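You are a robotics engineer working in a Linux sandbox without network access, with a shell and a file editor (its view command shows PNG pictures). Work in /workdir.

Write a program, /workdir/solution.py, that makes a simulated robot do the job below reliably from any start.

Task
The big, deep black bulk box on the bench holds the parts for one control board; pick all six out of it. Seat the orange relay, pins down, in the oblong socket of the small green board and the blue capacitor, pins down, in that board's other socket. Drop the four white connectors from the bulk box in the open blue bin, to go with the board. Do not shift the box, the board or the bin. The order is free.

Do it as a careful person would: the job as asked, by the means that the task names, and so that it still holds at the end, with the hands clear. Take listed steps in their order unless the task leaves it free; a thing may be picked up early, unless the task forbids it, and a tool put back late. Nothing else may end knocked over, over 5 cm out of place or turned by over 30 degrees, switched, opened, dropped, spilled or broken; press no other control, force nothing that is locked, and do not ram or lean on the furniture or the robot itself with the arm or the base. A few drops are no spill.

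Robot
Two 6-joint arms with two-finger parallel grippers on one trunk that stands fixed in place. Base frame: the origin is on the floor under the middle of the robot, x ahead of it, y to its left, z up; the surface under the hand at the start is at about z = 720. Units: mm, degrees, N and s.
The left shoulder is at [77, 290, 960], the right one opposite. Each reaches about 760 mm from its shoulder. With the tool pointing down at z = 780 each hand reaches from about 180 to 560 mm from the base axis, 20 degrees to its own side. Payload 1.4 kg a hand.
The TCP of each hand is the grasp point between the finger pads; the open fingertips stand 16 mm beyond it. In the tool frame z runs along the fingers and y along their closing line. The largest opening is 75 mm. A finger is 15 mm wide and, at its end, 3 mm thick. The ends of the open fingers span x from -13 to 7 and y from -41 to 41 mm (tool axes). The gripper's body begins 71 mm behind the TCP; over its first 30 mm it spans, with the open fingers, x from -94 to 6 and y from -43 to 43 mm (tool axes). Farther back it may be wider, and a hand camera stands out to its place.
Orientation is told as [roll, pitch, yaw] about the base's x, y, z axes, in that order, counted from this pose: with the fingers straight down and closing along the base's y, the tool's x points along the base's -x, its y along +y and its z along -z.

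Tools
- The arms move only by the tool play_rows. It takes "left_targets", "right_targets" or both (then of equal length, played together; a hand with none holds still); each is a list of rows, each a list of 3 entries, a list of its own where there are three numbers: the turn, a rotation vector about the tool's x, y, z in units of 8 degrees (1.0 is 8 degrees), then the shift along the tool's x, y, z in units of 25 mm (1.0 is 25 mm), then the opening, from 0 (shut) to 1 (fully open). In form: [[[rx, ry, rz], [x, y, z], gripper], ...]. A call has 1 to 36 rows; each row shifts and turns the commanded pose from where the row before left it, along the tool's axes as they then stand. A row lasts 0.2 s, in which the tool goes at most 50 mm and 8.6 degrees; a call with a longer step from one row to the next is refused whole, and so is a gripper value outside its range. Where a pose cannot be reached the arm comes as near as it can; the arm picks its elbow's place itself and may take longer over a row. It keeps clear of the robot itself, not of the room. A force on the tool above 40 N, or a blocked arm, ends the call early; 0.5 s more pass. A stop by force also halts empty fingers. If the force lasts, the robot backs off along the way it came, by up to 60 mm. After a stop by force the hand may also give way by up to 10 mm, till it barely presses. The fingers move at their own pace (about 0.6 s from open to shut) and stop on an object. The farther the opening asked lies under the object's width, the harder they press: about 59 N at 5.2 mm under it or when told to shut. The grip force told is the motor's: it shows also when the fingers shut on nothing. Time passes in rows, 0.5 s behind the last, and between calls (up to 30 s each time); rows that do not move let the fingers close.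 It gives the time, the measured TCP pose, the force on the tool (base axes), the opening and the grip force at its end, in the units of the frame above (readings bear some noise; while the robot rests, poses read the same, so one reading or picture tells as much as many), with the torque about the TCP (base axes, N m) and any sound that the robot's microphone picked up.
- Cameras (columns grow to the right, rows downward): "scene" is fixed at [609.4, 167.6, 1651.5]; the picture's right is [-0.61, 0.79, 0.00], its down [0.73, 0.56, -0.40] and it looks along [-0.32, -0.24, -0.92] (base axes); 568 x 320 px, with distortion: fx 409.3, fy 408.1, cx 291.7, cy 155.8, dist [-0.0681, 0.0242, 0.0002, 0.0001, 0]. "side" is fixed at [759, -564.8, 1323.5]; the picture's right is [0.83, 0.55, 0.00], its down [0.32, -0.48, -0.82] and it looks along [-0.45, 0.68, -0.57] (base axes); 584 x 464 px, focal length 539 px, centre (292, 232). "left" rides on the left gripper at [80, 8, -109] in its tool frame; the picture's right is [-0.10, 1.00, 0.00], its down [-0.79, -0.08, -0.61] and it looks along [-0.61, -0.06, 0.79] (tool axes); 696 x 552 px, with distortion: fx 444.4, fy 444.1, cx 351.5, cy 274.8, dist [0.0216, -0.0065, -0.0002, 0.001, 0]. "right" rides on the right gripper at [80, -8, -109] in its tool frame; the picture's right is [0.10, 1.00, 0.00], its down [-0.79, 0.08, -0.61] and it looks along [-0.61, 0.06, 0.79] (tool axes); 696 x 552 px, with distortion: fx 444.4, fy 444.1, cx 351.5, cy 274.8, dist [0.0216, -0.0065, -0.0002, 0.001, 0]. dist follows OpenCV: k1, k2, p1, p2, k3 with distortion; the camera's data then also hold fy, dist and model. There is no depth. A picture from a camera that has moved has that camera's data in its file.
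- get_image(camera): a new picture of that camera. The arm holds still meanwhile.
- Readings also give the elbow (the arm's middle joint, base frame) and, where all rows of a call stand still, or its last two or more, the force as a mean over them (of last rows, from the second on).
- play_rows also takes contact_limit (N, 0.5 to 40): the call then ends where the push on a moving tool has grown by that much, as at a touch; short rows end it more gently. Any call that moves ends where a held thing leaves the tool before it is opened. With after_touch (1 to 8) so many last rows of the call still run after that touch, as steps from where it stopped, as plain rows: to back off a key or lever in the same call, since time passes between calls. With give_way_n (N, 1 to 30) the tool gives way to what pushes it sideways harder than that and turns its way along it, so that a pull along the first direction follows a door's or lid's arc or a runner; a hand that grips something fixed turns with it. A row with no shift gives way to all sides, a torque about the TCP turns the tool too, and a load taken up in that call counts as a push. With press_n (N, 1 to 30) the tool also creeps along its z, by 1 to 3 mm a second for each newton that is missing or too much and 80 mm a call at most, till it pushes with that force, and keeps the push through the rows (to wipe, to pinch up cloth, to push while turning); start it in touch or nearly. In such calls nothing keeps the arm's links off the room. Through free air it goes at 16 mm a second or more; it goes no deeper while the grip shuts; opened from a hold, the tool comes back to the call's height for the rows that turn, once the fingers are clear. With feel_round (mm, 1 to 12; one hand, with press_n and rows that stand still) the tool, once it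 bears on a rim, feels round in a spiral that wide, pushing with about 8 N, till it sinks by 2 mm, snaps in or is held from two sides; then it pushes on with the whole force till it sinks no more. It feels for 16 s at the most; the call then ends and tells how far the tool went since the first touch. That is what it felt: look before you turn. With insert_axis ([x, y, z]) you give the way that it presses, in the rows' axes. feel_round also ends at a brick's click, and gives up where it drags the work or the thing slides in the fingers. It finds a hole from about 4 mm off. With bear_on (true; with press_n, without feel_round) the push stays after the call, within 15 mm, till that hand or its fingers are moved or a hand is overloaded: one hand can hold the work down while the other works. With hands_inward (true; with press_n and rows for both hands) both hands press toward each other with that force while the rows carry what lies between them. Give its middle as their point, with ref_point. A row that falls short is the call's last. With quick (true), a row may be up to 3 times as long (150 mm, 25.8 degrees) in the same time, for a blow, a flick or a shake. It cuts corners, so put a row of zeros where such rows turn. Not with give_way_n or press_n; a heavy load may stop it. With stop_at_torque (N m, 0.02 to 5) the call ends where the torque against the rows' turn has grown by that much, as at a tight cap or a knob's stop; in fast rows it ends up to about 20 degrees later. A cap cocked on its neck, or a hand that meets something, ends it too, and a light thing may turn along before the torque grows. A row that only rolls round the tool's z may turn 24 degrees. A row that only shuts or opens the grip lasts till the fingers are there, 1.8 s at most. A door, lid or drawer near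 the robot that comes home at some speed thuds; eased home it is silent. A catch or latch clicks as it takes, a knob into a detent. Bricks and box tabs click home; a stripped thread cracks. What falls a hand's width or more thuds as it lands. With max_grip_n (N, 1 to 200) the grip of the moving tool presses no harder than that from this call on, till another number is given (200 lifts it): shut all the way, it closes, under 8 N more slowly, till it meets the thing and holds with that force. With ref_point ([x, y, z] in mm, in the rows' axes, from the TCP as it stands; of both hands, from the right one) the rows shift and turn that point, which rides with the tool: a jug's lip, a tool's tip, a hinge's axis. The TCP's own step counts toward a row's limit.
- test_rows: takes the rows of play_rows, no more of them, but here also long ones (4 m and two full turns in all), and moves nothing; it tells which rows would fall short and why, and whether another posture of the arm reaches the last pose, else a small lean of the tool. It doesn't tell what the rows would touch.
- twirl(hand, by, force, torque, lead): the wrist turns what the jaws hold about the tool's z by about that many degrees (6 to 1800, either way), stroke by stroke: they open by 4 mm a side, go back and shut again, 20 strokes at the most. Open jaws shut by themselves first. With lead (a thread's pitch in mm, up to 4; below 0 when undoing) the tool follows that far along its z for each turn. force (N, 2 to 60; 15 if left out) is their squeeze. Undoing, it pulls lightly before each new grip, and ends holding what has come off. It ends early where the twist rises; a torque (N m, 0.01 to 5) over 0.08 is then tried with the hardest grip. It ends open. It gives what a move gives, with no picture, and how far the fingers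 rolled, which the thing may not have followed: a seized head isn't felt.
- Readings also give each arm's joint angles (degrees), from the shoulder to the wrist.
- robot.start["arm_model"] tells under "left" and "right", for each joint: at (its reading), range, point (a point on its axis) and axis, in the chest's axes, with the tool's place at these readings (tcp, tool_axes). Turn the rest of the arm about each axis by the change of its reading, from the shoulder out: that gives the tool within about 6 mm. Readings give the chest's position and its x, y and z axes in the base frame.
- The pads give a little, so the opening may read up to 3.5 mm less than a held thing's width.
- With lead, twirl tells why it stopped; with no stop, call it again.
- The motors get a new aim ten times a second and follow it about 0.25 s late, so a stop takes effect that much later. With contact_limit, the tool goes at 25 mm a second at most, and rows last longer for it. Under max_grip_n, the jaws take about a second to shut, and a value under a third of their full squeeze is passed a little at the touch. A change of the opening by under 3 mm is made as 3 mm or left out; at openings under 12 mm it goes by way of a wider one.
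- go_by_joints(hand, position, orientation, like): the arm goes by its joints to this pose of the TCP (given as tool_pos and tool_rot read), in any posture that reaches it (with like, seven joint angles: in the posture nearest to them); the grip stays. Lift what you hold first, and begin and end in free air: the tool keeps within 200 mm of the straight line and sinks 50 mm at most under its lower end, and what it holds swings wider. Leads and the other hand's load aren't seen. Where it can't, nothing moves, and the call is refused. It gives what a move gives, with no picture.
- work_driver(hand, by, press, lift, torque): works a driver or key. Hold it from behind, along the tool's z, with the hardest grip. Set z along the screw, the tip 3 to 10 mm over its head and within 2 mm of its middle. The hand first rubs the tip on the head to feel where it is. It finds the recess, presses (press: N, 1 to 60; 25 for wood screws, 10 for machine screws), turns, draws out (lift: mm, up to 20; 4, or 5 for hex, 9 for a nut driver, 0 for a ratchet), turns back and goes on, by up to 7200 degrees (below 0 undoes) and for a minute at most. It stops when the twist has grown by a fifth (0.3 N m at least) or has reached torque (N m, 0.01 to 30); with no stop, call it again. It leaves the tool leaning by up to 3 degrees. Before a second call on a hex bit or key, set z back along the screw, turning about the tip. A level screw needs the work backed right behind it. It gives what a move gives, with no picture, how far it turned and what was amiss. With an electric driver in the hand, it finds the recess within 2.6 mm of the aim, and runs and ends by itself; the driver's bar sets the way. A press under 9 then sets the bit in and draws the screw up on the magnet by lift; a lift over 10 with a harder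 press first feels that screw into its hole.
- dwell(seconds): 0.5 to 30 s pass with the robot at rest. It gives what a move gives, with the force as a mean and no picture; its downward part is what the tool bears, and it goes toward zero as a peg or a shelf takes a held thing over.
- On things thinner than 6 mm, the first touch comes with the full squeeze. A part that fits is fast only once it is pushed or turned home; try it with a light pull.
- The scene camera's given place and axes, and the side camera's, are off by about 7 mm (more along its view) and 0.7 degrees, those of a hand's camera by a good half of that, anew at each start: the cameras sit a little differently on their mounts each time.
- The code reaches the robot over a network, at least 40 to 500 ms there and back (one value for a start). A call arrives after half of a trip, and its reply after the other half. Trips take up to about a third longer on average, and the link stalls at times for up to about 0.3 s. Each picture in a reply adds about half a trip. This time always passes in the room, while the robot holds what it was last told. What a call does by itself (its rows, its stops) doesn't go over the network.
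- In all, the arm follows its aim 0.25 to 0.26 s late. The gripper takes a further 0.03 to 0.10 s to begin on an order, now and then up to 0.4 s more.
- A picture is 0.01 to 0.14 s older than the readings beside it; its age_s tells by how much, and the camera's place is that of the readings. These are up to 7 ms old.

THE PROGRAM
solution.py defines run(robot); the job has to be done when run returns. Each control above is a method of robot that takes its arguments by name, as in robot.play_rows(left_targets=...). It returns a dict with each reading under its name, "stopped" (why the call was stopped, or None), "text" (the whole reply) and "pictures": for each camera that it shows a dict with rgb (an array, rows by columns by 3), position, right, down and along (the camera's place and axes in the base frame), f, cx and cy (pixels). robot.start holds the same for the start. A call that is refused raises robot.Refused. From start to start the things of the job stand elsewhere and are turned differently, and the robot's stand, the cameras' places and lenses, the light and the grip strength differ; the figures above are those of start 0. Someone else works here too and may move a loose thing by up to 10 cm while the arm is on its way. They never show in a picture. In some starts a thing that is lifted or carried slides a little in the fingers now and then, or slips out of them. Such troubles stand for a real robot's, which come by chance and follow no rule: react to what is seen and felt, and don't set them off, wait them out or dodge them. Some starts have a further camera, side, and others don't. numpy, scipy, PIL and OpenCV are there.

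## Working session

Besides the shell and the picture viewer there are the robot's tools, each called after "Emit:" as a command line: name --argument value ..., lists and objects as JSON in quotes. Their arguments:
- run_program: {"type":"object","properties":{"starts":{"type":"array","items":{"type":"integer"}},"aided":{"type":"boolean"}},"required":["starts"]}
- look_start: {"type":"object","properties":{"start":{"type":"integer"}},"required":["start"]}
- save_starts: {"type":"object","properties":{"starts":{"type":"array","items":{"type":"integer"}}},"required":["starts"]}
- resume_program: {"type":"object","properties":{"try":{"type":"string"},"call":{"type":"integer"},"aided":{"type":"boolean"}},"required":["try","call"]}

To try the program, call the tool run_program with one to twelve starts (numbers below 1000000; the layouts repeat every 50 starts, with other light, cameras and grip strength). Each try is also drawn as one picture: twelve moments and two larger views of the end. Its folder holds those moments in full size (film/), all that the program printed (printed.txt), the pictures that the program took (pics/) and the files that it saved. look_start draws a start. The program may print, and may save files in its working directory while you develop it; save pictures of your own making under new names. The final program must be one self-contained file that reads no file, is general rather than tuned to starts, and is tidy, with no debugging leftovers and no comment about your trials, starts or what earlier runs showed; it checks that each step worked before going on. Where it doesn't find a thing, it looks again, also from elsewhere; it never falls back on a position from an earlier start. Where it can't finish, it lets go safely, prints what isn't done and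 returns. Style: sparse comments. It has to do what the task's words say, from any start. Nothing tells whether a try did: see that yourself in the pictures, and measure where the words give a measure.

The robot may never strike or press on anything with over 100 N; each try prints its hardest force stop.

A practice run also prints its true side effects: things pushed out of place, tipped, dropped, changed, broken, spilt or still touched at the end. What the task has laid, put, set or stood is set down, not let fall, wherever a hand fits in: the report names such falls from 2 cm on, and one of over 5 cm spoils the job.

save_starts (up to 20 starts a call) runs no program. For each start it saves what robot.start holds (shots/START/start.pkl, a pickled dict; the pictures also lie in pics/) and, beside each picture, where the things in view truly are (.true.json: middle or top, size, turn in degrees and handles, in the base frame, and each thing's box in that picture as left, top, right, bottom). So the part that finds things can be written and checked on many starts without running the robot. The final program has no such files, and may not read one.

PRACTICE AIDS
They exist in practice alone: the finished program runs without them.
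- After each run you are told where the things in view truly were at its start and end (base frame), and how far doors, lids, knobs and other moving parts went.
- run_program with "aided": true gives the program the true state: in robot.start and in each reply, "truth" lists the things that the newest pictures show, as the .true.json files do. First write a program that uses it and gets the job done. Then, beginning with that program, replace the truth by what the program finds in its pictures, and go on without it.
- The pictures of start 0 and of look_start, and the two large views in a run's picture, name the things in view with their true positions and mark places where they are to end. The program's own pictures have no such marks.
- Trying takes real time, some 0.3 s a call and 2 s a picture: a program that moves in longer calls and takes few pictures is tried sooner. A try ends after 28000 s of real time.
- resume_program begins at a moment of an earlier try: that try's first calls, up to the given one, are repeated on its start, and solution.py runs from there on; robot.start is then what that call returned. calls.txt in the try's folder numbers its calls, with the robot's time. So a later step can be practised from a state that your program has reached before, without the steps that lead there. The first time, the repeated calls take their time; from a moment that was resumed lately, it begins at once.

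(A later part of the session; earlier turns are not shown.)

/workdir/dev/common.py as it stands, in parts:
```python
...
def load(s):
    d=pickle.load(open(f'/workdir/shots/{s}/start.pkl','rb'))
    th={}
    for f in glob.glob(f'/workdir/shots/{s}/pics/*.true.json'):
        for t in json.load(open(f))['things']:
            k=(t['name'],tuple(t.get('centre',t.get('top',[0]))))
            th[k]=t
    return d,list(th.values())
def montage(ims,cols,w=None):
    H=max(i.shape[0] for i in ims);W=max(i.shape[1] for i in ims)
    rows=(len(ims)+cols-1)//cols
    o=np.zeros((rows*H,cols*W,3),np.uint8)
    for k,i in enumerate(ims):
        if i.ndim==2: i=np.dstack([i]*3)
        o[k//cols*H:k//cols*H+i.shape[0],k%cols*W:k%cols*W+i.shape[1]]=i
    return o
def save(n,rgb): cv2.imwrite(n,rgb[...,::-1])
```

```bash
cd /workdir; cat dev/src/3_vis.py
```

```text
def sample(image, uv):
    uv = np.clip(uv, -9999, 9999).astype(np.float32)
    if uv.ndim == 3:
        return cv2.remap(image, uv, None, cv2.INTER_LINEAR)
    return cv2.remap(image, uv[None], None, cv2.INTER_LINEAR)[0]


def told_pose(picture):
    return pose(picture["position"], turn(turn_of(np.c_[picture["right"], picture["down"], picture["along"]])))


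class View:
    """A hand camera's picture, undistorted and colour-balanced on the grey gripper."""

    def __init__(self, picture):
        f = picture["f"]
        self.K = np.array([[f, 0, picture["cx"]], [0, picture.get("fy", f), picture["cy"]], [0, 0, 1]])
        rgb = np.asarray(picture["rgb"], np.float32)
        rows, columns = rgb.shape[:2]
        lens = np.array(picture.get("dist", np.zeros(5)), float)
        maps = cv2.initUndistortRectifyMap(self.K, lens, None, self.K, (columns, rows), cv2.CV_32FC1)
        rgb = cv2.remap(rgb, *maps, cv2.INTER_CUBIC, borderMode=cv2.BORDER_REPLICATE).clip(0, 255)
        grey = rgb[int(0.78 * rows)::2, columns // 5:-columns // 5:2].reshape(-1, 3) + 4
        cast = np.median(grey / grey.mean(axis=1, keepdims=True), axis=0)
        self.rgb = cv2.GaussianBlur(rgb / (1 + (cast - 1) * (1 - (rgb / 255) ** 3)), (0, 0), 0.6)
        self.free = np.pad(np.ones((rows - 12, columns - 12), np.float32), 6)

    def project(self, points):
        return points[..., :2] / np.maximum(points[..., 2:], 1e-3) * np.diag(self.K)[:2] + self.K[:2, 2]

    def mask_gripper(self, mount, width):
        sections = [[(x, y + width / 2, z) for x in xs for y in (0, thick)] for z, *xs, thick in FINGER_SECTIONS]
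        pieces = [np.array(a + b) * [1, side, 1] for a, b in zip(sections, sections[1:]) for side in (-1, 1)]
        for corners in pieces + [block((60, 300), -70, -54, (-24, 0))]:
            hull = cv2.convexHull(self.project(apply(inv(mount), corners)).round().astype(np.int32))
            cv2.fillConvexPoly(self.free, hull, 0)
            cv2.polylines(self.free, [hull], True, 0, 3)

    def sees(self, points, blocks=()):
        """Which points (camera axes) are in the picture and behind neither the gripper nor one of the blocks."""
        seen = sample(self.free, self.project(points)) > 0.99
        for into, half in blocks:
            rays = points[seen] @ into[:3, :3].T + 1e-9
            a, b = (-half - into[:3, 3]) / rays, (half - into[:3, 3]) / rays
            enter, leave = np.minimum(a, b).max(axis=1), np.maximum(a, b).min(axis=1)
            seen[seen] = (enter > leave) | (enter > 1) | (leave < 0)
        return seen


def find_mount(views, mount):
    """The camera's true place on the tool, from the outlines of the open fingers."""
    tensor = 0
    for view in views:
        gx, gy = (cv2.Sobel(view.rgb, -1, *d, scale=1 / 8) for d in ((1, 0), (0, 1)))
        t = np.dstack([(gx * gx).sum(2), 2 * (gx * gy).sum(2), (gy * gy).sum(2)])
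        tensor = tensor + t / (t[..., :1] + t[..., 2:] + 30) ** 0.7
    lines = [np.linspace(a, b, int(norm(np.subtract(a, b)) / 2) + 2) for e in FINGER_EDGES for a, b in zip(e, e[1:])]
    ends = np.concatenate([np.stack([line[:-1], line[1:]], 1) for line in lines]) + Y * OPEN / 2
    ends = apply(inv(mount), np.concatenate([ends, ends * [1, -1, 1]]))
    tx, ty = np.diff(views[0].project(ends), axis=1)[:, 0].T
    across = np.c_[ty * ty, -tx * ty, tx * tx] / (tx * tx + ty * ty)[:, None]
    shift = np.zeros(3)
    for span, step in ((16, 0.4), (1.5, 0.08)):
        lateral = np.arange(-span, span, step)
        grid = np.stack(np.meshgrid(np.arange(-span, span, 2.5 * step), lateral, lateral, indexing="ij")[::-1], -1)
        grid = shift + grid.reshape(len(grid), -1, 1, 3)
        scores = [(sample(tensor, views[0].project(ends.mean(axis=1) + g)) * across).sum(axis=(1, 2)) for g in grid]
        shift = grid.reshape(-1, 3)[np.argmax(scores)]
    return mount @ pose(-shift)


def outline(view, T, shapes):
    """Points along the shapes' outlines: place on the thing, outward normal in the picture, colour weights."""
    found = [np.zeros((0, 8))]
    for corners, tint in shapes:
        faces_away = np.ptp(corners[:, 2]) == 0 and apply(T, corners[0]) @ T[:3, 2] > -25
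        corners = corners[apply(T, corners)[:, 2] > 30]
        if len(corners) < 3 or faces_away:
            continue
        uv = view.project(apply(T, corners))
        ring = cv2.convexHull(uv.astype(np.float32), returnPoints=False).ravel()
        ring = np.append(ring, ring[0])
        step = np.diff(uv[ring], axis=0)
        length = norm(step, axis=1) + 1e-9
        way = np.append(0, np.cumsum(length))
        place = np.interp(np.arange(1, way[-1] - 0.1, max(2.5, way[-1] / 200)), way, np.arange(len(ring)))
        i, part = place.astype(int), (place % 1)[:, None]
        found.append(np.hstack([corners[ring[i]] * (1 - part) + corners[ring[i + 1]] * part,
                                step[i, ::-1] * [1, -1] / length[i, None], np.tile(tint, (len(i), 1))]))
    return np.split(np.concatenate(found), [3, 5], axis=1)


def edges(view, uv, normals, tints, reach):
    """Offset and strength of the best edge along each normal."""
    steps = np.arange(-reach - 1.5, reach + 1.6, 0.5)
    profile = (sample(view.rgb, uv[:, None] + steps[:, None] * normals[:, None]) @ tints[:, :, None])[..., 0]
    fall, steps = (profile[:, :-4] + profile[:, 1:-3] - profile[:, 3:-1] - profile[:, 4:]) / 3, steps[3:-3]
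    a, b, c = fall[:, :-2], fall[:, 1:-1], fall[:, 2:]
    peak = b * (b > a) * (b >= c)
    k = np.arange(len(uv)), (peak * np.exp(-(steps / reach) ** 2 / 2)).argmax(axis=1)
    return steps[k[1]] + np.clip((c - a)[k] / (abs(2 * b - a - c)[k] + 1e-6), -1, 1) / 4, peak[k]


class Fit:
    """The pose T (camera axes) at which a kind's outlines lie on the picture's edges.

    quality: the share of the visible outline that has an edge; seen: the share that is visible.
    """

    def __init__(self, view, kind, guess, spread, reaches, blocks=()):
        self.T, self.quality, self.seen, self.surprise = guess, 0.0, 0.0, 0.0
        prior = inv(spread)
        for reach in reaches:
            points, normals, tints = outline(view, self.T, kind.shapes)
            seen = view.sees(apply(self.T, points), blocks) if len(points) else []
            if np.sum(seen) < 12:
                return
            points, normals, tints = points[seen], normals[seen], tints[seen]
            P = apply(self.T, points)
            offset, strength = edges(view, view.project(P), normals, tints, reach)
            pull = np.c_[normals, -(normals * P[:, :2]).sum(1) / P[:, 2]] * view.K[0, 0] / P[:, 2:] @ self.T[:3, :3]
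            J = np.c_[pull, np.radians(np.cross(points, pull))]
            trust = np.clip(strength / 4 - 0.5, 0, 1)
            variance = (0.15 * reach) ** 2 * max(1, len(points) / (10 * len(kind.shapes)))
            step, moved = np.zeros(6), nudge_of(inv(guess) @ self.T)
            for scale in reach * np.array([1, 0.6, 0.4, 0.25]):
                weight = trust / (1 + ((offset - J @ step) / scale) ** 2) / variance
                self.info = J.T @ (J * weight[:, None])
                step = np.linalg.solve(self.info + prior, J.T @ (weight * offset) - prior @ moved)
            self.T = self.T @ nudge(step)
        self.moved = moved + step
        self.surprise = self.moved @ prior @ self.moved
        self.quality, self.seen = np.mean(trust / (1 + (offset - J @ step) ** 4)), seen.mean()


def bench_grid(step, z):
    return np.stack(np.meshgrid(np.arange(120, 860, step), np.arange(-480, 480, step), [z]), -1)[:, :, 0]


def guess_large(view, camera, kind, bench):
    """The place on the bench where a box's or the board's outlines gather most edges."""
    step = 2 if kind is BOARD else 4
    grid = bench_grid(step, bench + kind.size[2])
    points = apply(inv(camera), grid)
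    plan, seen = sample(view.rgb, view.project(points)), ndimage.binary_erosion(view.sees(points), iterations=2)
    flux = {}
    for tint in {tint for _, tint in kind.shapes}:
        gy, gx = np.gradient(cv2.GaussianBlur(plan @ np.float32(tint), (0, 0), 1))
        gain = seen / (np.hypot(gx, gy) + (6 if tint == DARK else 3))
        flux[tint] = -np.gradient(gx * gain, axis=1) - np.gradient(gy * gain, axis=0)
    half, best = int(norm(kind.size[:2]) / 2 / step) + 2, []
    for yaw in range(0, 360 if kind is BOARD else 180, 4 if kind is BOARD else 2):
        R, score = turn(Z * yaw), 0
        for tint, image in flux.items():
            stencil = np.zeros((2 * half + 1, 2 * half + 1), np.float32)
            for corners in (c for c, t in kind.shapes if t == tint):
                cv2.fillConvexPoly(stencil, cv2.convexHull(np.int32((corners @ R.T)[:, :2] / step + half + 0.5)), 1)
            score = score + cv2.filter2D(image, -1, stencil, borderType=cv2.BORDER_CONSTANT)
        best.append((score.max(), pose(grid.reshape(-1, 3)[score.argmax()] - Z * kind.size[2], R)))
    return max(best, key=lambda b: b[0])[1]


def likeness(rgb, kind):
    """How much each pixel has a part's colour, from 0 to 1."""
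    hue, saturation, value = cv2.split(cv2.cvtColor(rgb, cv2.COLOR_RGB2HSV))
    if kind is CONNECTOR:
        return np.clip(rgb.min(axis=2) / 120 * (1 - 1.5 * saturation), 0, 2)
    tone, least = (27, 0.25) if kind is RELAY else (203, 0.3)
    return (np.clip((22 - abs(hue - tone)) / 8, 0, 1) * np.clip((saturation - least) / 0.2, 0, 1)
            * np.clip(value / 30 - 1.3, 0, 1))


def guess_small(view, camera, kind, z, blocks):
    """Places at height z with a patch of a part's colour and size, the clearest first."""
    grid = bench_grid(2, z)
    points = apply(inv(camera), grid)
    seen = np.float32(view.sees(points, blocks))
    plan = sample(likeness(view.rgb, kind), view.project(points)) * seen
    near, around = (cv2.GaussianBlur(plan, (0, 0), s) / (cv2.GaussianBlur(seen, (0, 0), s) + 0.05) for s in (3.5, 9))
    score = (near - around) * seen
    peaks = (score == ndimage.maximum_filter(score, 9)) & (score > 0.1)
    return grid[peaks][np.argsort(-score[peaks])]


def resting_poses(kind):
    """The ways a part can rest on a level surface, with its middle over the origin; upright comes first."""
    rolls = {RELAY: (0 * X, 90 * X, 90 * Y, 180 * X), CAPACITOR: (0 * X, 90 * X, 180 * X), CONNECTOR: (0 * X, 90 * X, 90 * Y)}
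    for roll in rolls[kind]:
        R = turn(roll)
        lying = abs(R[2, 2]) < 0.5
        span = 360 if lying and kind is not CONNECTOR else 1 if kind is CAPACITOR else 180
        yield [pose(Z * abs(R[2] @ kind.size) / 2, turn(Z * yaw) @ R) @ pose(-kind.middle) for yaw in range(0, span, 20)]
```

```bash
cd /workdir; cat dev/src/4_chain.py dev/src/5_scene.py; cat dev/t4.py dev/common.py
```

```text
class Chain:
    """Kinematics of one arm: a swivel, three parallel joints and a two-joint wrist."""

    def __init__(self, model, chest):
        live = [j for j, a in enumerate(model["axis"]) if norm(a) > 0.5]
        self.at, self.range, self.axis, self.point = (
            np.array(model[key], float)[live] for key in ("at", "range", "axis", "point"))
        self.axis /= norm(self.axis, axis=1, keepdims=True)
        self.point += chest
        self.tool = pose(model["tcp"] + chest, turn(turn_of(np.array(model["tool_axes"]).T)))
        along = np.linalg.lstsq(np.c_[self.axis[4], -self.axis[5]], self.point[5] - self.point[4], rcond=None)[0]
        self.wrist = self.point[4] + along[0] * self.axis[4]

    def links(self, q):
        T, out = np.eye(4), []
        for axis, point, angle in zip(self.axis, self.point, q - self.at):
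            R = turn(axis * angle)
            T = T @ pose(point - R @ point, R)
            out.append(T)
        return out

    def forward(self, q):
        return self.links(q)[-1] @ self.tool

    def inverse(self, T):
        """Joint angles for a tool pose, or None if it lies beyond the arm's length."""
        (a1, n, _, _, a5, a6), (p1, p2, p3, p4, _, _) = self.axis, self.point
        move = T @ inv(self.tool)
        wrist = apply(move, self.wrist)
        t1 = angle_about(a1, self.wrist - p1, wrist - p1)
        R, wrist = turn(-t1 * a1) @ move[:3, :3], p1 + turn(-t1 * a1) @ (wrist - p1)
        now = angle_about(a5, n, a6)
        t5 = np.sign(now) * np.degrees(np.arccos(np.clip(n @ R @ a6, -1, 1))) - now
        bend = angle_about(n, turn(t5 * a5) @ a6, R @ a6)
        t6 = angle_about(a6, a5, turn(-t5 * a5) @ turn(-bend * n) @ R @ a5)
        span = wrist - turn(bend * n) @ (self.wrist - p4) - p2
        upper, fore = p3 - p2, p4 - p3
        cos = (span @ span - upper @ upper - fore @ fore) / (2 * norm(upper) * norm(fore))
        if abs(cos) > 1:
            return None
        now = angle_about(n, upper, fore)
        t3 = np.sign(now) * np.degrees(np.arccos(cos)) - now
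        t2 = angle_about(n, upper + turn(t3 * n) @ fore, span)
        middle = self.range.mean(axis=1)
        return middle + wrap(self.at + [t1, t2, t3, bend - t2 - t3, t5, t6] - middle)


class Thing:
    def __init__(self, kind, slot):
        self.kind, self.slot = kind, slot
        self.T = None
        self.fresh = False

    @property
    def middle(self):
        return apply(self.T, self.kind.middle)

    @property
    def upright(self):
        return self.T[2, 2] > 0.95

    def covers(self, point, margin=0.0):
        return self.T is not None and (abs(apply(inv(self.T), point)[:2]) < self.kind.size[:2] / 2 + margin).all()


def own_axes(T, sigmas):
    """Covariance of a nudge in T's own axes, from standard deviations along and about its parent's axes."""
    R = np.kron(np.eye(2), T[:3, :3])
    return R.T @ np.diag(np.square(sigmas)) @ R


class Scene:
    """Kalman filter over the arms' reading errors, the bench's height and the things' poses."""

    ARM_SIGMAS = [1, 2.5, 2.5, 2.5, 1.5, 1.5, 0.4, 0.4, 0.8, 0.8, 0.25, 0.25, 0.25]  # joint offsets, sags, camera turn
    SAG = np.array([0.5, 0.5, 1.5, 2.5])
    PLAY = [0.7, 0.7, 0.7, 0.15, 0.15, 0.15]
    SLOTS = {"left": np.arange(7, 20), "right": np.arange(20, 33)}

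    def __init__(self):
        kinds = [BOARD, BOX, RELAY, CAPACITOR] + [CONNECTOR] * 4 + [BIN]
        self.things = [Thing(kind, np.arange(6) + 33 + 6 * i) for i, kind in enumerate(kinds)]
        self.board, self.box, self.relay, self.capacitor, *self.connectors, self.bin = self.things
        self.P = np.diag(np.square(self.PLAY + [3] + self.ARM_SIGMAS * 2 + [1] * 6 * len(kinds)))
        self.x = np.zeros(len(self.P))

    @property
    def bench(self):
        return 720 + self.x[6]

    def known(self, but=None):
        return [t for t in self.things if t.T is not None and t is not but]

    def tool(self, arm, q, x=None):
        """Where the tool truly is when the joints read q."""
        errors, chain = (self.x if x is None else x)[self.SLOTS[arm.side]], arm.chain
        links = chain.links(q)
        weight_at = apply(links[-1] @ chain.tool, (-44, 0, -110))
        levers = [np.linalg.det([links[j][:3, :3] @ chain.axis[j], weight_at - apply(links[j], chain.point[j]), -Z])
                  for j in range(1, 5)]
        return chain.forward(q + errors[:6] + np.r_[0, (self.SAG + errors[6:10]) * levers / 100, 0])

    def camera(self, arm, x=None):
        """The camera's pose at the arm's newest picture."""
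        x = self.x if x is None else x
        twist = pose(Z * TIP, turn(x[self.SLOTS[arm.side][10:]])) @ pose(-Z * TIP)
        return self.tool(arm, arm.q, x) @ nudge(x[:6]) @ twist @ arm.mount

    def ground(self, point):
        """Height of the surface under a point."""
        if self.box.covers(point) or self.bin.covers(point):
            return self.bench + FLOOR
        return self.bench + (BOARD_TOP if self.board.covers(point) else 0)

    def reset(self, slot, spread):
        self.x[slot] = self.P[slot] = self.P[:, slot] = 0
        self.P[np.ix_(slot, slot)] = spread

    def put(self, thing, T, shift=15.0, lift=0.3):
        thing.T = T
        self.reset(thing.slot, own_axes(T, [shift, shift, lift, lift, lift, 10]))

    def blocks(self, but=None, grown=0.0):
        """The solids of the known things, each as the transform into it and its half sizes."""
        return [(inv(t.T @ pose(middle)), half + grown) for t in self.known(but) for middle, half in t.kind.solids]


class Look:
    """One picture, which updates the scene: it follows the known things and finds the others on request."""

    GOOD = {BOARD: 0.55, BOX: 0.3, BIN: 0.3, RELAY: 0.7, CAPACITOR: 0.6, CONNECTOR: 0.65}

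    def __init__(self, scene, arm, view):
        self.scene, self.arm, self.view = scene, arm, view
        view.mask_gripper(arm.mount, arm.width)
        scene.reset(np.arange(6), np.diag(np.square(scene.PLAY)))
        self.slot = np.r_[0:6, scene.SLOTS[arm.side]]
        camera = self.camera
        self.sways = [camera @ inv(scene.camera(arm, scene.x + 0.01 * (np.arange(len(scene.x)) == i))) for i in self.slot]
        for thing in scene.things:
            thing.fresh = False
        for thing in scene.known():
            self.follow(thing)

    @property
    def camera(self):
        return self.scene.camera(self.arm)

    def blocks(self, thing, near=None):
        """What may hide the thing, in camera axes; with near, only what lies close to the ray to that point."""
        camera = self.camera
        blocks = [(into @ camera, half) for into, half in self.scene.blocks(thing, 0.7)]
        if self.arm.held:
            blocks.append((inv(self.arm.hold @ pose(self.arm.held.kind.middle)) @ self.arm.mount, self.arm.held.kind.size / 2 + 1))
        if near is None:
            return blocks
        ray = np.linspace(0 * X, apply(inv(camera), near), 30)
        return [(into, half) for into, half in blocks if (abs(apply(into, ray)) < half + 30).all(axis=1).any()]

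    def sensitivity(self, thing):
        H = np.zeros((6, len(self.scene.x)))
        H[:, self.slot] = np.array([nudge_of(inv(thing.T) @ sway @ thing.T) for sway in self.sways]).T / 0.01
        H[:, thing.slot] = np.eye(6)
        H[:3, 6] = thing.T[2, :3]
        blur = [1, 1, 1.5, 0.5, 0.5, 0.3] if thing.kind in (BOX, BIN) else [0.1] * 6
        return H, H @ self.scene.P @ H.T + np.diag(np.square(blur))

    def fit(self, thing, reach=0):
        guess, spread = inv(self.camera) @ thing.T, self.sensitivity(thing)[1]
        reach = reach or 4 + 2 * np.sqrt(np.trace(spread[:3, :3])) * self.view.K[0, 0] / max(guess[2, 3], 100)
        reaches = [r for r in (24, 12, 6, 3, 2, 2) if r < 1.5 * reach]
        blocks = self.blocks(thing, thing.middle if thing.kind.small else None)
        return Fit(self.view, thing.kind, guess, spread, reaches, blocks)

    def accept(self, thing, fit):
        scene = self.scene
        H, spread = self.sensitivity(thing)
        PH = scene.P @ H.T
        change = PH @ np.linalg.solve(spread, fit.moved)
        scene.P -= PH @ fit.info @ inv(np.eye(6) + spread @ fit.info) @ PH.T
        scene.P = (scene.P + scene.P.T) / 2
        scene.x += change
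        for other in scene.known():
            other.T = pose(Z * change[6]) @ other.T @ nudge(change[other.slot])
        thing.fresh = True

    def follow(self, thing):
        """Refine a known thing's pose, or forget it where it should show and does not."""
        fit, good = self.fit(thing), self.GOOD[thing.kind]
        DBG.append((thing, "follow", fit))
        if fit.seen < (0.6 if thing.kind.small else 0.25):
            return
        if fit.quality > good and fit.surprise < 22:
            return self.accept(thing, fit)
        if thing.kind in (BOX, BIN) and (fit.seen < 0.6 or fit.quality > good / 2):
            return
        self.scene.put(thing, thing.T, 5)
        fit = self.fit(thing, 12)
        DBG.append((thing, "loose", fit))
        if fit.quality > good and fit.surprise < 22:
            return self.accept(thing, fit)
        thing.T = None

    def find_large(self, thing, seen=0.55):
        """Find the board, box or bin; gives its likeliest place even where too little of it shows."""
        guess = guess_large(self.view, self.camera, thing.kind, self.scene.bench)
        self.scene.put(thing, guess, 30, 0.1)
        fit = self.fit(thing, 6 if thing.kind is BOARD else 12)
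        DBG.append((thing, "find", fit))
        if fit.quality > self.GOOD[thing.kind] + 0.1 and fit.seen > seen and fit.surprise < 30:
            self.accept(thing, fit)
        else:
            thing.T = None
        return guess[:3, 3] if fit.quality > self.GOOD[thing.kind] else None

    def find_small(self, things, where):
        """Find parts of one kind at places that pass the test where."""
        scene, things = self.scene, [t for t in things if t.T is None and t is not self.arm.held]
        if not things:
            return
        kind, camera = things[0].kind, self.camera
        places = guess_small(self.view, camera, kind, scene.bench + FLOOR + 0.55 * kind.size[2], self.blocks(None))
        for ray in [apply(inv(camera), place) for place in places if where(place)][:len(things) + 4]:
            thing, fits, camera = things[0], [], self.camera
            for penalty, rests in zip((0, 0.06, 0.06, 0.1), resting_poses(kind)):
                eye, way = camera[:3, 3], camera[:3, :3] @ ray
                ground = scene.ground(eye + way)
                place = eye + way * (ground + apply(rests[0], kind.middle)[2] + 1 - eye[2]) / way[2]
                scene.put(thing, pose((*place[:2], ground)))
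                level, blocks = self.sensitivity(thing)[1], self.blocks(thing, place)
                for rest in rests:
                    R = np.kron(np.eye(2), rest[:3, :3])
                    fit = Fit(self.view, kind, inv(camera) @ thing.T @ rest, R.T @ level @ R, (12, 6, 3, 2), blocks)
                    fits.append((fit.quality - penalty - 0.004 * fit.surprise, fit.T, thing.T @ rest))
            _, T, rest = max(fits, key=lambda f: f[0])
            T = camera @ T
            scene.put(thing, pose((*T[:2, 3], rest[2, 3]), turn(Z * turn_of(T @ inv(rest))[2]) @ rest[:3, :3]), 30)
            fit = self.fit(thing, 6)
            DBG.append((thing, "find", fit))
            crowded = any(t.kind.small and norm(t.middle - thing.middle) < 12 for t in scene.known(thing))
            if fit.quality > self.GOOD[kind] + 0.05 and fit.seen > 0.6 and fit.surprise < 22 and not crowded:
                self.accept(things.pop(0), fit)
            else:
                thing.T = None
            if not things:
                return


DBG = []
from sol import *
import sol
from common import *
import time,sys
np.set_printoptions(precision=1,suppress=True,sign=' ',floatmode='fixed',linewidth=200)
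class A: pass
def mk(st,h,pics):
    a=A();a.side=h;a.chain=Chain(st['arm_model'][h],np.array([0,0,960.]));a.told=inv(a.chain.tool)@told_pose(st['pictures'][h]);a.held=None
    a.mount=find_mount([View(p) for p in pics],a.told);return a
def look(sc,a,p,w=75):
    a.width=w;a.q=a.chain.inverse(told_pose(p)@inv(a.told));return Look(sc,a,View(p))
def dbg(): 
    s=' '.join(f"{t.kind.name[:3]}{'' if k=='follow' else '*'+k[0]}:{f.quality*100:.0f}/{f.seen*100:.0f}/{f.surprise:.0f}" for t,k,f in DBG if f.seen>0);DBG.clear();return s
if __name__=='__main__':
  out={}
  for s in (1,9,18):
    st,L=pickle.load(open(f'../runs/007_start{s}/log.pkl','rb'));L=[(h,75,st['pictures'][h]) for h in('right','left')]+L[:-1]
    arms={h:mk(st,h,[l[2] for l in L if l[0]==h][:3]) for h in('left','right')}
    sc=Scene();rec=[]
    for i,(h,w,p) in enumerate(L):
        t=time.time();lk=look(sc,arms[h],p,w)
        for th in(sc.board,sc.box,sc.bin):
            if th.T is None: lk.find_large(th)
        for g in([sc.relay],[sc.capacitor],sc.connectors): lk.find_small(g,lambda p:sc.box.covers(p,-8))
        rec.append((h,arms[h].q,lk.view,lk.camera,[(k,inv(lk.camera)@t.T,lk.blocks(t)) for k,t in enumerate(sc.things) if t.fresh]))
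        d=dbg()
        if s==int(sys.argv[1]): print(i,h[0],f'{time.time()-t:.1f}',d)
    print(sc.x[6:33],*[t.T[:3,3] for t in sc.known()])
    out[s]=(arms,sc,rec)
  pickle.dump(out,open('/tmp/t4.pkl','wb'))
import json,pickle,glob,os,numpy as np,cv2
def load(s):
    d=pickle.load(open(f'/workdir/shots/{s}/start.pkl','rb'))
    th={}
    for f in glob.glob(f'/workdir/shots/{s}/pics/*.true.json'):
        for t in json.load(open(f))['things']:
            k=(t['name'],tuple(t.get('centre',t.get('top',[0]))))
            th[k]=t
    return d,list(th.values())
def montage(ims,cols,w=None):
    H=max(i.shape[0] for i in ims);W=max(i.shape[1] for i in ims)
    rows=(len(ims)+cols-1)//cols
    o=np.zeros((rows*H,cols*W,3),np.uint8)
    for k,i in enumerate(ims):
        if i.ndim==2: i=np.dstack([i]*3)
        o[k//cols*H:k//cols*H+i.shape[0],k%cols*W:k%cols*W+i.shape[1]]=i
    return o
def save(n,rgb): cv2.imwrite(n,rgb[...,::-1])
```

```bash
cd /workdir/dev; python t4.py 1 | cut -c1-260; cat > t5.py <<'E'
from t4 import *
out=pickle.load(open('/tmp/t4.pkl','rb'))
arms,sc,rec=out[1]
save('/tmp/a.png',cv2.resize(montage([r[2].rgb.clip(0,255).astype(np.uint8) for r in rec],5),None,fx=.45,fy=.45,interpolation=cv2.INTER_AREA))
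E
python t5.py
```

```text
0 r 1.6 boa*f:97/90/3 box*f:58/31/9 bin*f:43/90/1
1 l 1.8 boa:18/93/1 boa*l:18/91/4 bin:35/52/4 boa*f:89/100/120 box*f:53/84/2 rel*f:87/100/2 cap*f:100/100/0 con*f:93/100/1 con*f:93/100/0 con*f:98/100/0 con*f:91/100/1
2 l 1.1 box:80/24/15 cap:99/90/3 con:74/100/19 con:67/100/10 con:77/100/2 con:70/100/4 bin:94/12/11 boa*f:27/66/0
3 r 1.1 bin:53/54/4 boa*f:98/93/3
4 r 0.1 boa:95/100/11 bin:14/78/0 bin*l:38/67/11
5 r 0.2 boa:99/80/6 box:15/14/19 cap:0/76/0 cap*l:0/76/0 bin:47/62/29 cap*f:81/95/1
6 r 0.3 boa:93/89/3 box:28/20/19 cap:92/71/1 con:3/100/0 con*l:13/77/4 bin:70/74/14 con*f:89/100/0
7 r 0.3 boa:96/86/4 box:8/25/3 con:3/100/3 con*l:5/100/1 con:13/100/6 con*l:20/100/2 con:0/39/0 bin:55/29/4 con*f:95/74/1 con*f:87/100/0
8 r 0.3 boa:99/81/1 box:7/62/2 box*l:7/63/0 rel:33/42/9 cap:85/100/4 con:97/100/2 con:97/100/1 bin:71/80/4 box*f:74/80/0
9 r 0.6 boa:94/93/5 box:28/44/2 rel:0/100/0 rel*l:0/100/0 cap:49/100/1 cap*l:50/100/0 con:99/92/1 con:90/100/0 con:80/100/0 con:10/100/3 con*l:9/100/1 bin:81/54/2 rel*f:42/100/0 cap*f:48/100/0 con*f:55/100/0 con*f:74/100/0
10 r 0.4 boa:95/92/3 box:34/59/1 con:80/100/1 con:87/100/1 bin:77/44/1 rel*f:52/100/0 cap*f:87/50/0
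11 r 0.3 box:71/28/3 con:85/100/13 con:80/100/3 con:71/100/2 con:71/100/12 rel*f:97/100/1 cap*f:58/70/1
12 r 0.2 box:73/40/1 rel:100/100/5 con:97/100/1 con:83/100/1 con:84/100/0 con:93/100/1 bin:94/8/8 cap*f:81/100/1
13 r 0.1 box:71/46/1 rel:99/80/1 cap:81/100/1 con:94/100/1 con:83/100/1 con:84/100/0 con:94/100/1 bin:81/26/9
14 r 0.1 box:65/38/9 rel:99/64/4 cap:91/100/2 con:94/100/2 con:96/100/0 con:95/100/0 con:97/100/7 bin:95/18/0
15 r 0.1 boa:99/9/4 box:37/54/7 rel:97/100/3 cap:90/100/1 con:97/100/1 con:98/100/1 con:96/100/1 con:98/100/5 bin:72/22/1
16 r 0.1 boa:91/33/2 box:33/40/3 rel:98/100/2 cap:93/100/1 con:86/100/1 con:93/100/0 con:90/100/0 con:96/100/6 bin:79/38/1
17 r 0.1 boa:93/44/7 box:34/51/3 rel:100/100/15 cap:94/100/1 con:84/100/3 con:91/100/0 con:89/100/2 con:94/100/5 bin:96/44/2
18 r 0.1 box:49/34/8 rel:99/100/3 cap:85/100/1 con:95/100/0 con:93/100/0 con:89/61/2 con:85/83/0 bin:80/73/1
19 r 0.0 boa:94/78/4 box:24/15/2
20 l 0.7 box:26/36/6 rel:83/100/52 rel*l:5/100/0 cap:8/100/2 cap*l:7/100/1 con:38/58/10 con:57/54/14 con:75/100/62 con*l:29/100/1 rel*f:19/100/0 cap*f:21/100/1 con*f:51/100/1 con*f:21/100/0 con*f:23/87/0 con*f:27/59/0
21 l 0.5 box:32/16/3 con:13/70/1 con*l:11/73/1 rel*f:98/100/10 cap*f:91/100/8 con*f:91/100/1 con*f:89/100/1
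22 l 0.1 boa:14/6/5 box:42/40/11 rel:96/100/29 rel*l:96/100/3 cap:96/100/31 cap*l:94/100/3 con:50/100/21 con*l:86/100/4 con:89/100/27 con*l:89/100/3 bin:35/20/12
23 l 0.3 boa:30/7/14 box:30/58/12 rel:97/100/17 cap:99/100/1 con:18/71/4 con*l:21/98/2 con:84/100/2 con:88/96/0 bin:29/52/3 con*f:99/75/0
24 l 0.1 boa:70/9/4 box:13/28/6 rel:98/100/25 rel*l:99/100/5 cap:99/100/22 con:99/100/18 con:93/100/4 con:7/40/1 con:91/100/5
25 l 0.3 boa:27/16/2 box:45/22/32 rel:94/100/17 cap:98/100/2 con:81/100/6 con:81/100/6 con:12/66/6 con*l:33/74/1 con:88/100/3 bin:0/10/0 con*f:96/56/1 con*f:23/85/0 con*f:48/100/0
26 l 1.3 boa:32/51/6 boa*l:34/51/2 box:7/49/1 rel:97/100/15 cap:99/100/3 con:94/100/11 con:94/100/1 con:98/100/0 bin:17/47/0 boa*f:93/53/64 con*f:97/100/0
27 l 1.1 box:9/40/7 rel:98/100/13 cap:99/100/1 con:97/100/2 con:97/100/2 con:96/100/1 con:96/100/0 bin:24/48/1 boa*f:93/30/90
28 l 1.1 box:16/58/7 rel:98/80/1 cap:99/100/2 con:95/100/1 con:95/100/2 con:92/100/1 con:89/100/0 bin:2/26/0 boa*f:1/21/0
29 l 1.1 box:26/52/13 rel:98/100/1 cap:99/100/2 con:94/100/4 con:94/100/1 con:94/100/0 con:82/100/0 bin:12/22/0 boa*f:4/21/0
30 l 1.1 box:45/39/12 bin:76/68/70 boa*f:95/47/5
31 l 1.1 box:34/40/12 bin:57/23/10 boa*f:95/66/1
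32 l 0.1 boa:72/20/40 box:32/26/20 rel:99/100/8 cap:99/100/1 con:94/100/0 con:95/100/0 con:95/100/1 con:97/100/1
33 l 0.1 rel:97/100/4 cap:99/100/1 con:76/100/1 con:85/80/1 con:83/100/2 con:93/100/2
34 l 0.1 rel:97/100/20 cap:99/100/3 con:75/100/1 con:97/38/3 con:80/100/2 con:91/100/1
35 l 0.1 box:3/16/1 rel:96/100/11 cap:100/51/4 con:88/34/5 con:74/100/6 con:79/100/1 con:78/74/1
[-2.3  0.8  0.3  3.4 -1.8 -1.7  0.1 -0.7 -1.2 -1.4 -1.4 -0.4  0.0 -0.0  0.4 -2.3  1.9 -2.8 -1.2  0.4 -0.2 -0.6 -0.9 -1.3  0.2 -0.1 -0.0] [ 397.1 -153.7  717.7] [ 380.3   66.2  717.8] [ 352.9   51.2  721.6] [ 413.0   49.6  752.3] [ 414.5  144.3  720.8] [ 418.6 
[-0.5 -2.2  0.5 -0.7  2.8 -2.8  1.1 -0.5 -0.0 -1.0 -1.1 -0.2 -0.2  0.0  1.3 -3.2  0.8 -3.0 -0.2 -3.9  0.0 -0.2 -1.0 -0.9  0.8 -0.1 -0.2] [ 402.6 -219.2  719.9] [ 373.9  114.8  719.5] [ 350.8   58.0  722.7] [ 410.5   59.1  723.3] [ 408.7  153.8  722.2] [ 343.2 
[ 1.5  0.3 -2.5  1.6 -1.7 -1.6  1.1 -0.2 -0.4 -1.3 -2.0  0.0 -0.4  0.1 -0.2 -3.9  1.8 -0.9  0.8  2.2  0.1 -0.4 -0.6 -1.3 -0.1 -0.3  0.1] [ 376.7 -178.8  721.5] [ 426.9  156.6  721.5] [ 407.2  100.8  725.4] [ 466.8  100.0  757.3] [ 408.0  155.4  724.7] [ 471.9 
```

View /tmp/a.png

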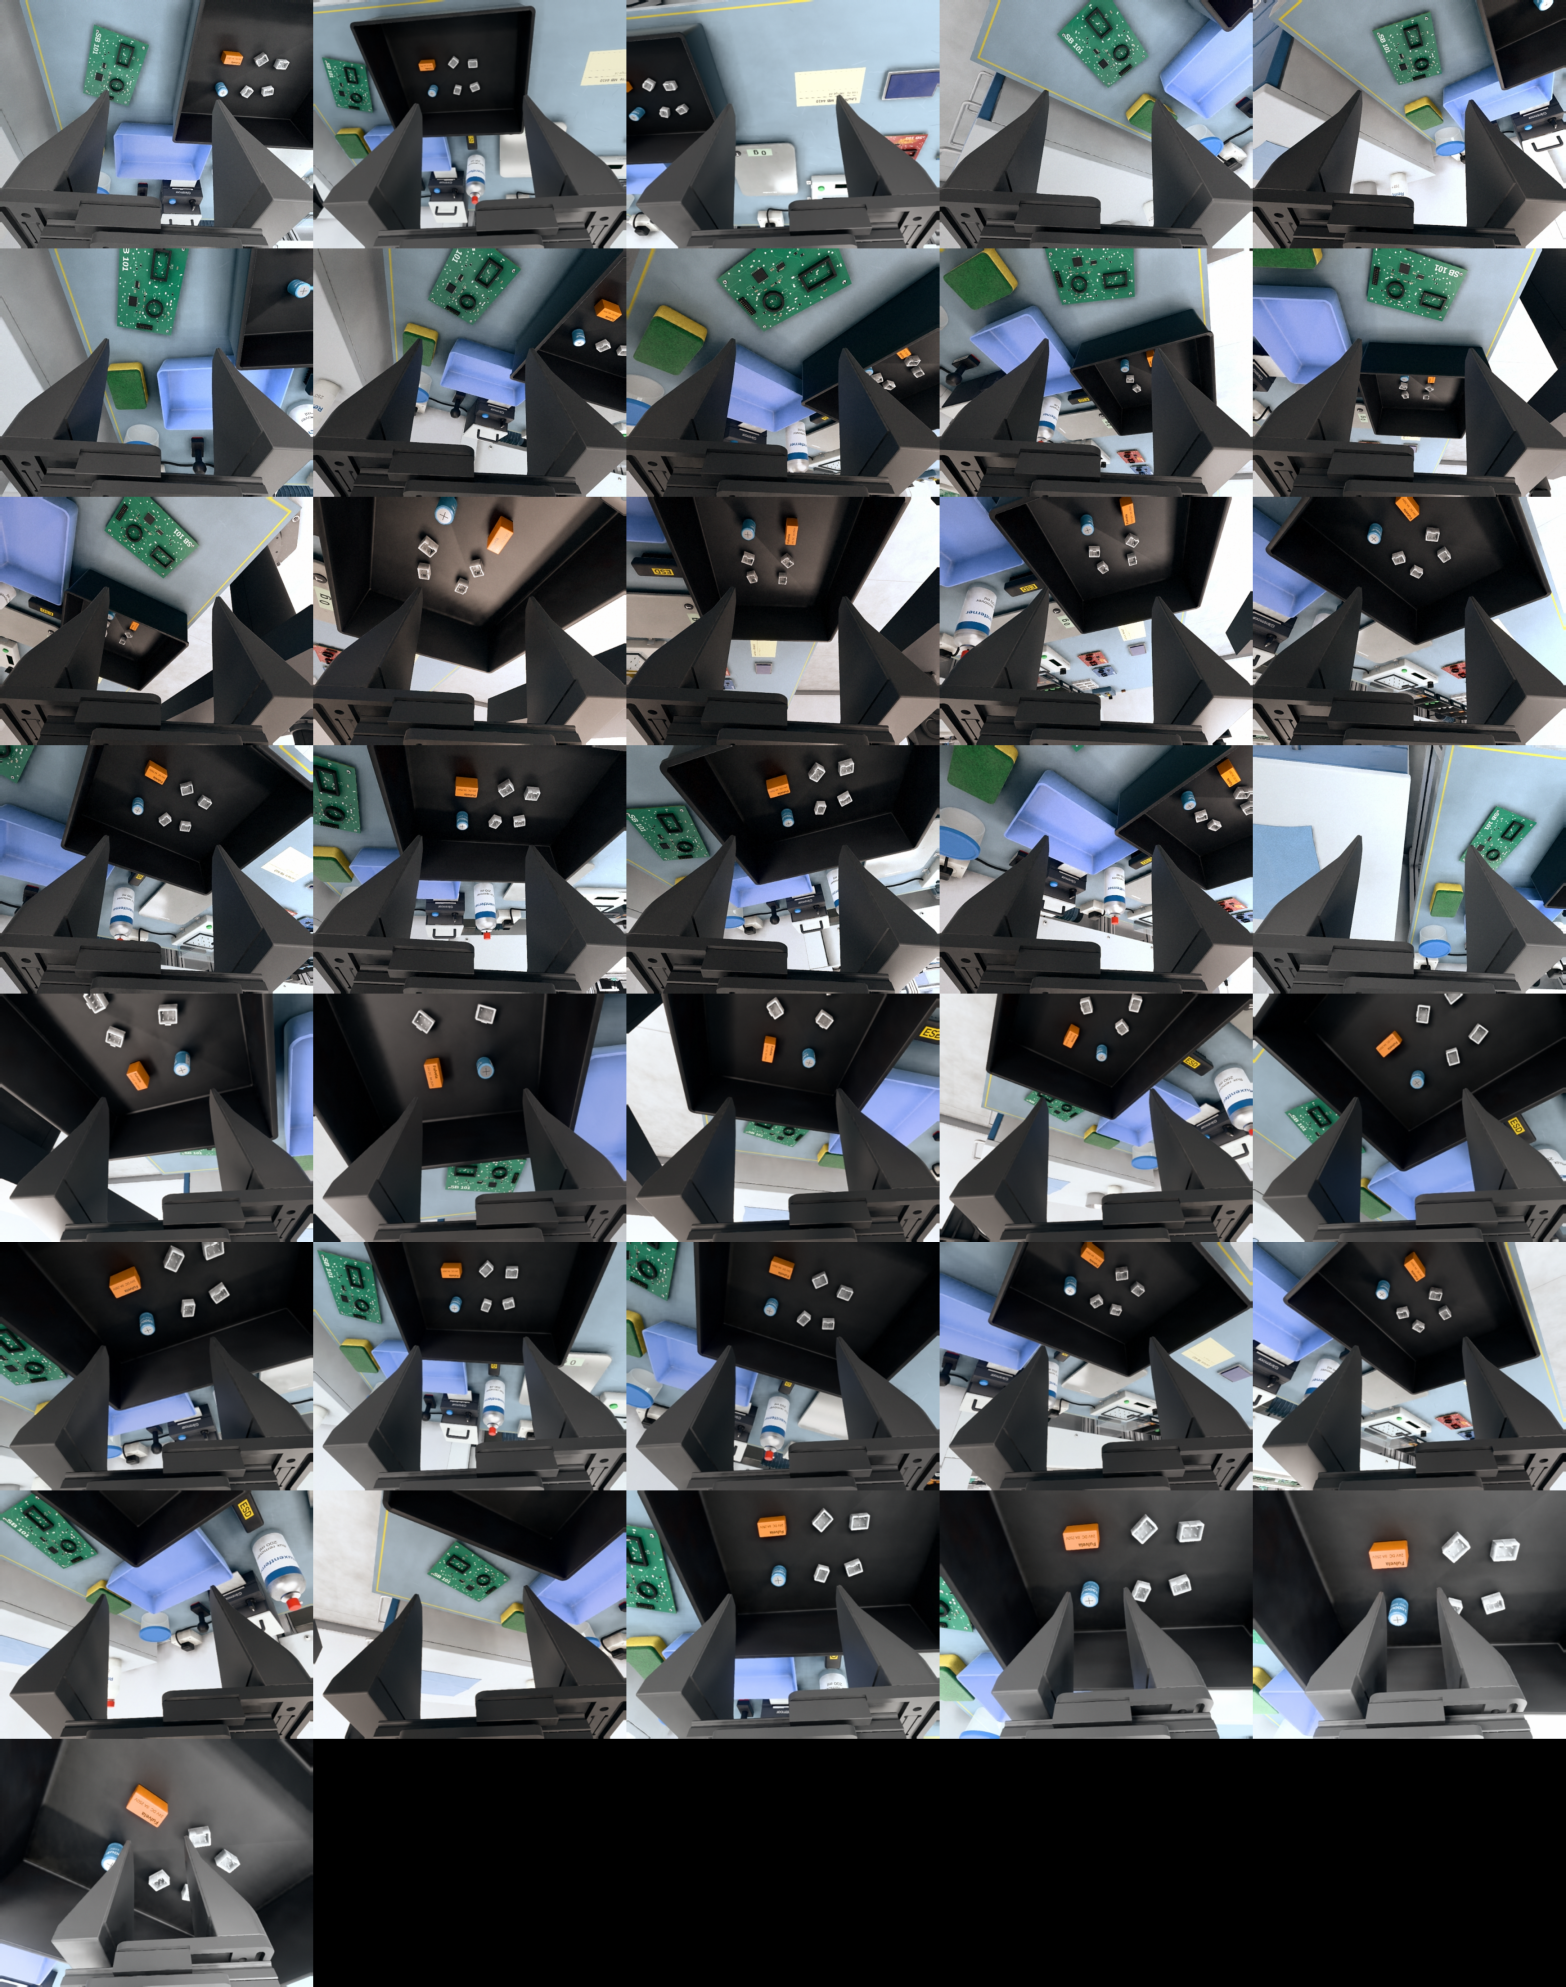

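```bash
cd /workdir/dev; cat gt.py | head -30; python -c "
from common import *
d,th=load(1)
for t in th: print(t)
" | cut -c1-230 | head -14
```

```text
from common import *
from scipy.spatial.transform import Rotation as Rot
from scipy.optimize import least_squares
def KD(p): return np.array([[p['f'],0,p['cx']],[0,p.get('fy',p['f']),p['cy']],[0,0,1]]),np.array(p.get('dist',np.zeros(5)),float)
def T(R,p):
    M=np.eye(4);M[:3,:3]=R;M[:3,3]=p;return M
def camT(p): return T(Rot.from_matrix(np.c_[p['right'],p['down'],p['along']]).as_matrix(),p['position'])
def proj(p,Tco,X):
    K,D=KD(p); return cv2.projectPoints(np.asarray(X,float).reshape(-1,3),cv2.Rodrigues(Tco[:3,:3])[0],Tco[:3,3],K,D)[0].reshape(-1,2)
def rectify(p,Tco,s=8,W=75,H=55,z=0):
    xs=np.arange(-W*s,W*s+1)/s; ys=-np.arange(-H*s,H*s+1)/s
    X,Y=np.meshgrid(xs,ys)
    P=np.stack([X,Y,np.full_like(X,z)],-1).reshape(-1,3)@Tco[:3,:3].T+Tco[:3,3]
    K,D=KD(p);x=P[:,0]/P[:,2];y=P[:,1]/P[:,2];r=x*x+y*y;k=1+D[0]*r+D[1]*r*r
    u=K[0,0]*(x*k+2*D[2]*x*y+D[3]*(r+2*x*x))+K[0,2];v=K[1,1]*(y*k+D[2]*(r+2*y*y)+2*D[3]*x*y)+K[1,2]
    return cv2.remap(p['rgb'],u.reshape(X.shape).astype('f4'),v.reshape(X.shape).astype('f4'),cv2.INTER_CUBIC)
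def quadpose(p,T0):
    im=p['rgb'].astype(int)
    m=((im[...,1]-im[...,2]>3)&(im[...,1]-im[...,0]>15)).astype('u1')
    m=cv2.morphologyEx(m,cv2.MORPH_OPEN,np.ones((3,3)))
    cs=cv2.findContours(m,cv2.RETR_EXTERNAL,cv2.CHAIN_APPROX_NONE)[0]
    c=max(cs,key=cv2.contourArea);h=cv2.convexHull(c)
    q=cv2.approxPolyN(h,4).reshape(-1,2).astype(float)
    X=np.array([[65,45,0],[-65,45,0],[-65,-45,0],[65,-45,0.]])
    u=proj(p,T0,X); u+=q.mean(0)-u.mean(0)
    q=q[[np.argmin(np.linalg.norm(q-a,axis=1)) for a in u]]
    ok,rv,t=cv2.solvePnP(X,q,*KD(p),cv2.Rodrigues(T0[:3,:3])[0],T0[:3,3].copy().reshape(3,1),True)
    return T(cv2.Rodrigues(rv)[0],t.ravel())
if __name__=='__main__':
    L=pickle.load(open('../runs/003_start1/log.pkl','rb'))
{'name': 'orange relay', 'centre': [360.0, 55.0, 736.0], 'size': [29.0, 15.0, 24.0], 'yaw': -90.0, 'tilt': 0, 'foot_top_z': [724.0, 748.0], 'box': [234, 131, 272, 157]}
{'name': 'green board relay socket', 'top': [375.0, -125.0, 728.0], 'size': [32.0, 18.0], 'yaw': -15.0}
{'name': 'blue capacitor', 'centre': [420.0, 55.0, 738.0], 'size': [18.0, 18.0, 28.0], 'yaw': -90.0, 'tilt': 0, 'foot_top_z': [724.0, 752.0], 'box': [255, 188, 277, 215]}
{'name': 'green board capacitor socket', 'top': [433.0, -141.0, 728.0], 'size': [20.0, 20.0], 'yaw': -15.0}
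{'name': 'white connector', 'centre': [420.0, 150.0, 732.0], 'size': [18.0, 14.0, 16.0], 'yaw': -70.0, 'tilt': 0, 'foot_top_z': [724.0, 740.0], 'box': [348, 182, 370, 204]}
{'name': 'blue parts bin', 'centre': [595.0, -40.0, 745.0], 'size': [210.0, 150.0, 50.0], 'yaw': -90.0, 'tilt': 0, 'foot_top_z': [720.0, 770.0], 'box': [111, 279, 307, 381]}
{'name': 'white connector', 'centre': [425.0, 110.0, 732.0], 'size': [18.0, 14.0, 16.0], 'yaw': -20.0, 'tilt': 0, 'foot_top_z': [724.0, 740.0], 'box': [312, 188, 330, 211]}
{'name': 'white connector', 'centre': [365.0, 150.0, 732.0], 'size': [18.0, 14.0, 16.0], 'yaw': -90.0, 'tilt': 0, 'foot_top_z': [724.0, 740.0], 'box': [344, 130, 365, 150]}
{'name': 'white connector', 'centre': [360.0, 110.0, 732.0], 'size': [18.0, 14.0, 16.0], 'yaw': -45.0, 'tilt': 0, 'foot_top_z': [724.0, 740.0], 'box': [300, 124, 324, 152]}
{'name': 'green control board', 'centre': [406.0, -146.0, 727.0], 'size': [130.0, 90.0, 14.0], 'yaw': -15.0, 'tilt': 0, 'foot_top_z': [720.0, 734.0], 'box': [16, 126, 132, 250]}
{'name': 'black bulk box', 'centre': [380.0, 110.0, 762.0], 'size': [240.0, 280.0, 85.0], 'yaw': 0.0, 'tilt': 0, 'foot_top_z': [720.0, 805.0], 'box': [79, 4, 496, 306]}
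{'name': 'sponge', 'centre': [580.0, -210.0, 736.0], 'corners': [[625.0, -240.0, 749.0], [625.0, -180.0, 723.0], [535.0, -180.0, 723.0], [535.0, -240.0, 723.0]], 'top_z': 752.0, 'box': [46, 284, 129, 354]}
{'name': 'board brush', 'centre': [560.0, 130.0, 736.0], 'size': [90.0, 28.0, 32.0], 'yaw': 0.0, 'tilt': 0, 'foot_top_z': [720.0, 752.0], 'box': [339, 301, 365, 334]}
{'name': 'parts scale tare button', 'centre': [554.0, 235.0, 739.0], 'handles': [[554.0, 235.0, 741.0]], 'moves': 'slides', 'axis': [0.0, 0.0, -1.0], 'now': -0.0, 'shut_open': [0.0, 2.0]}
```

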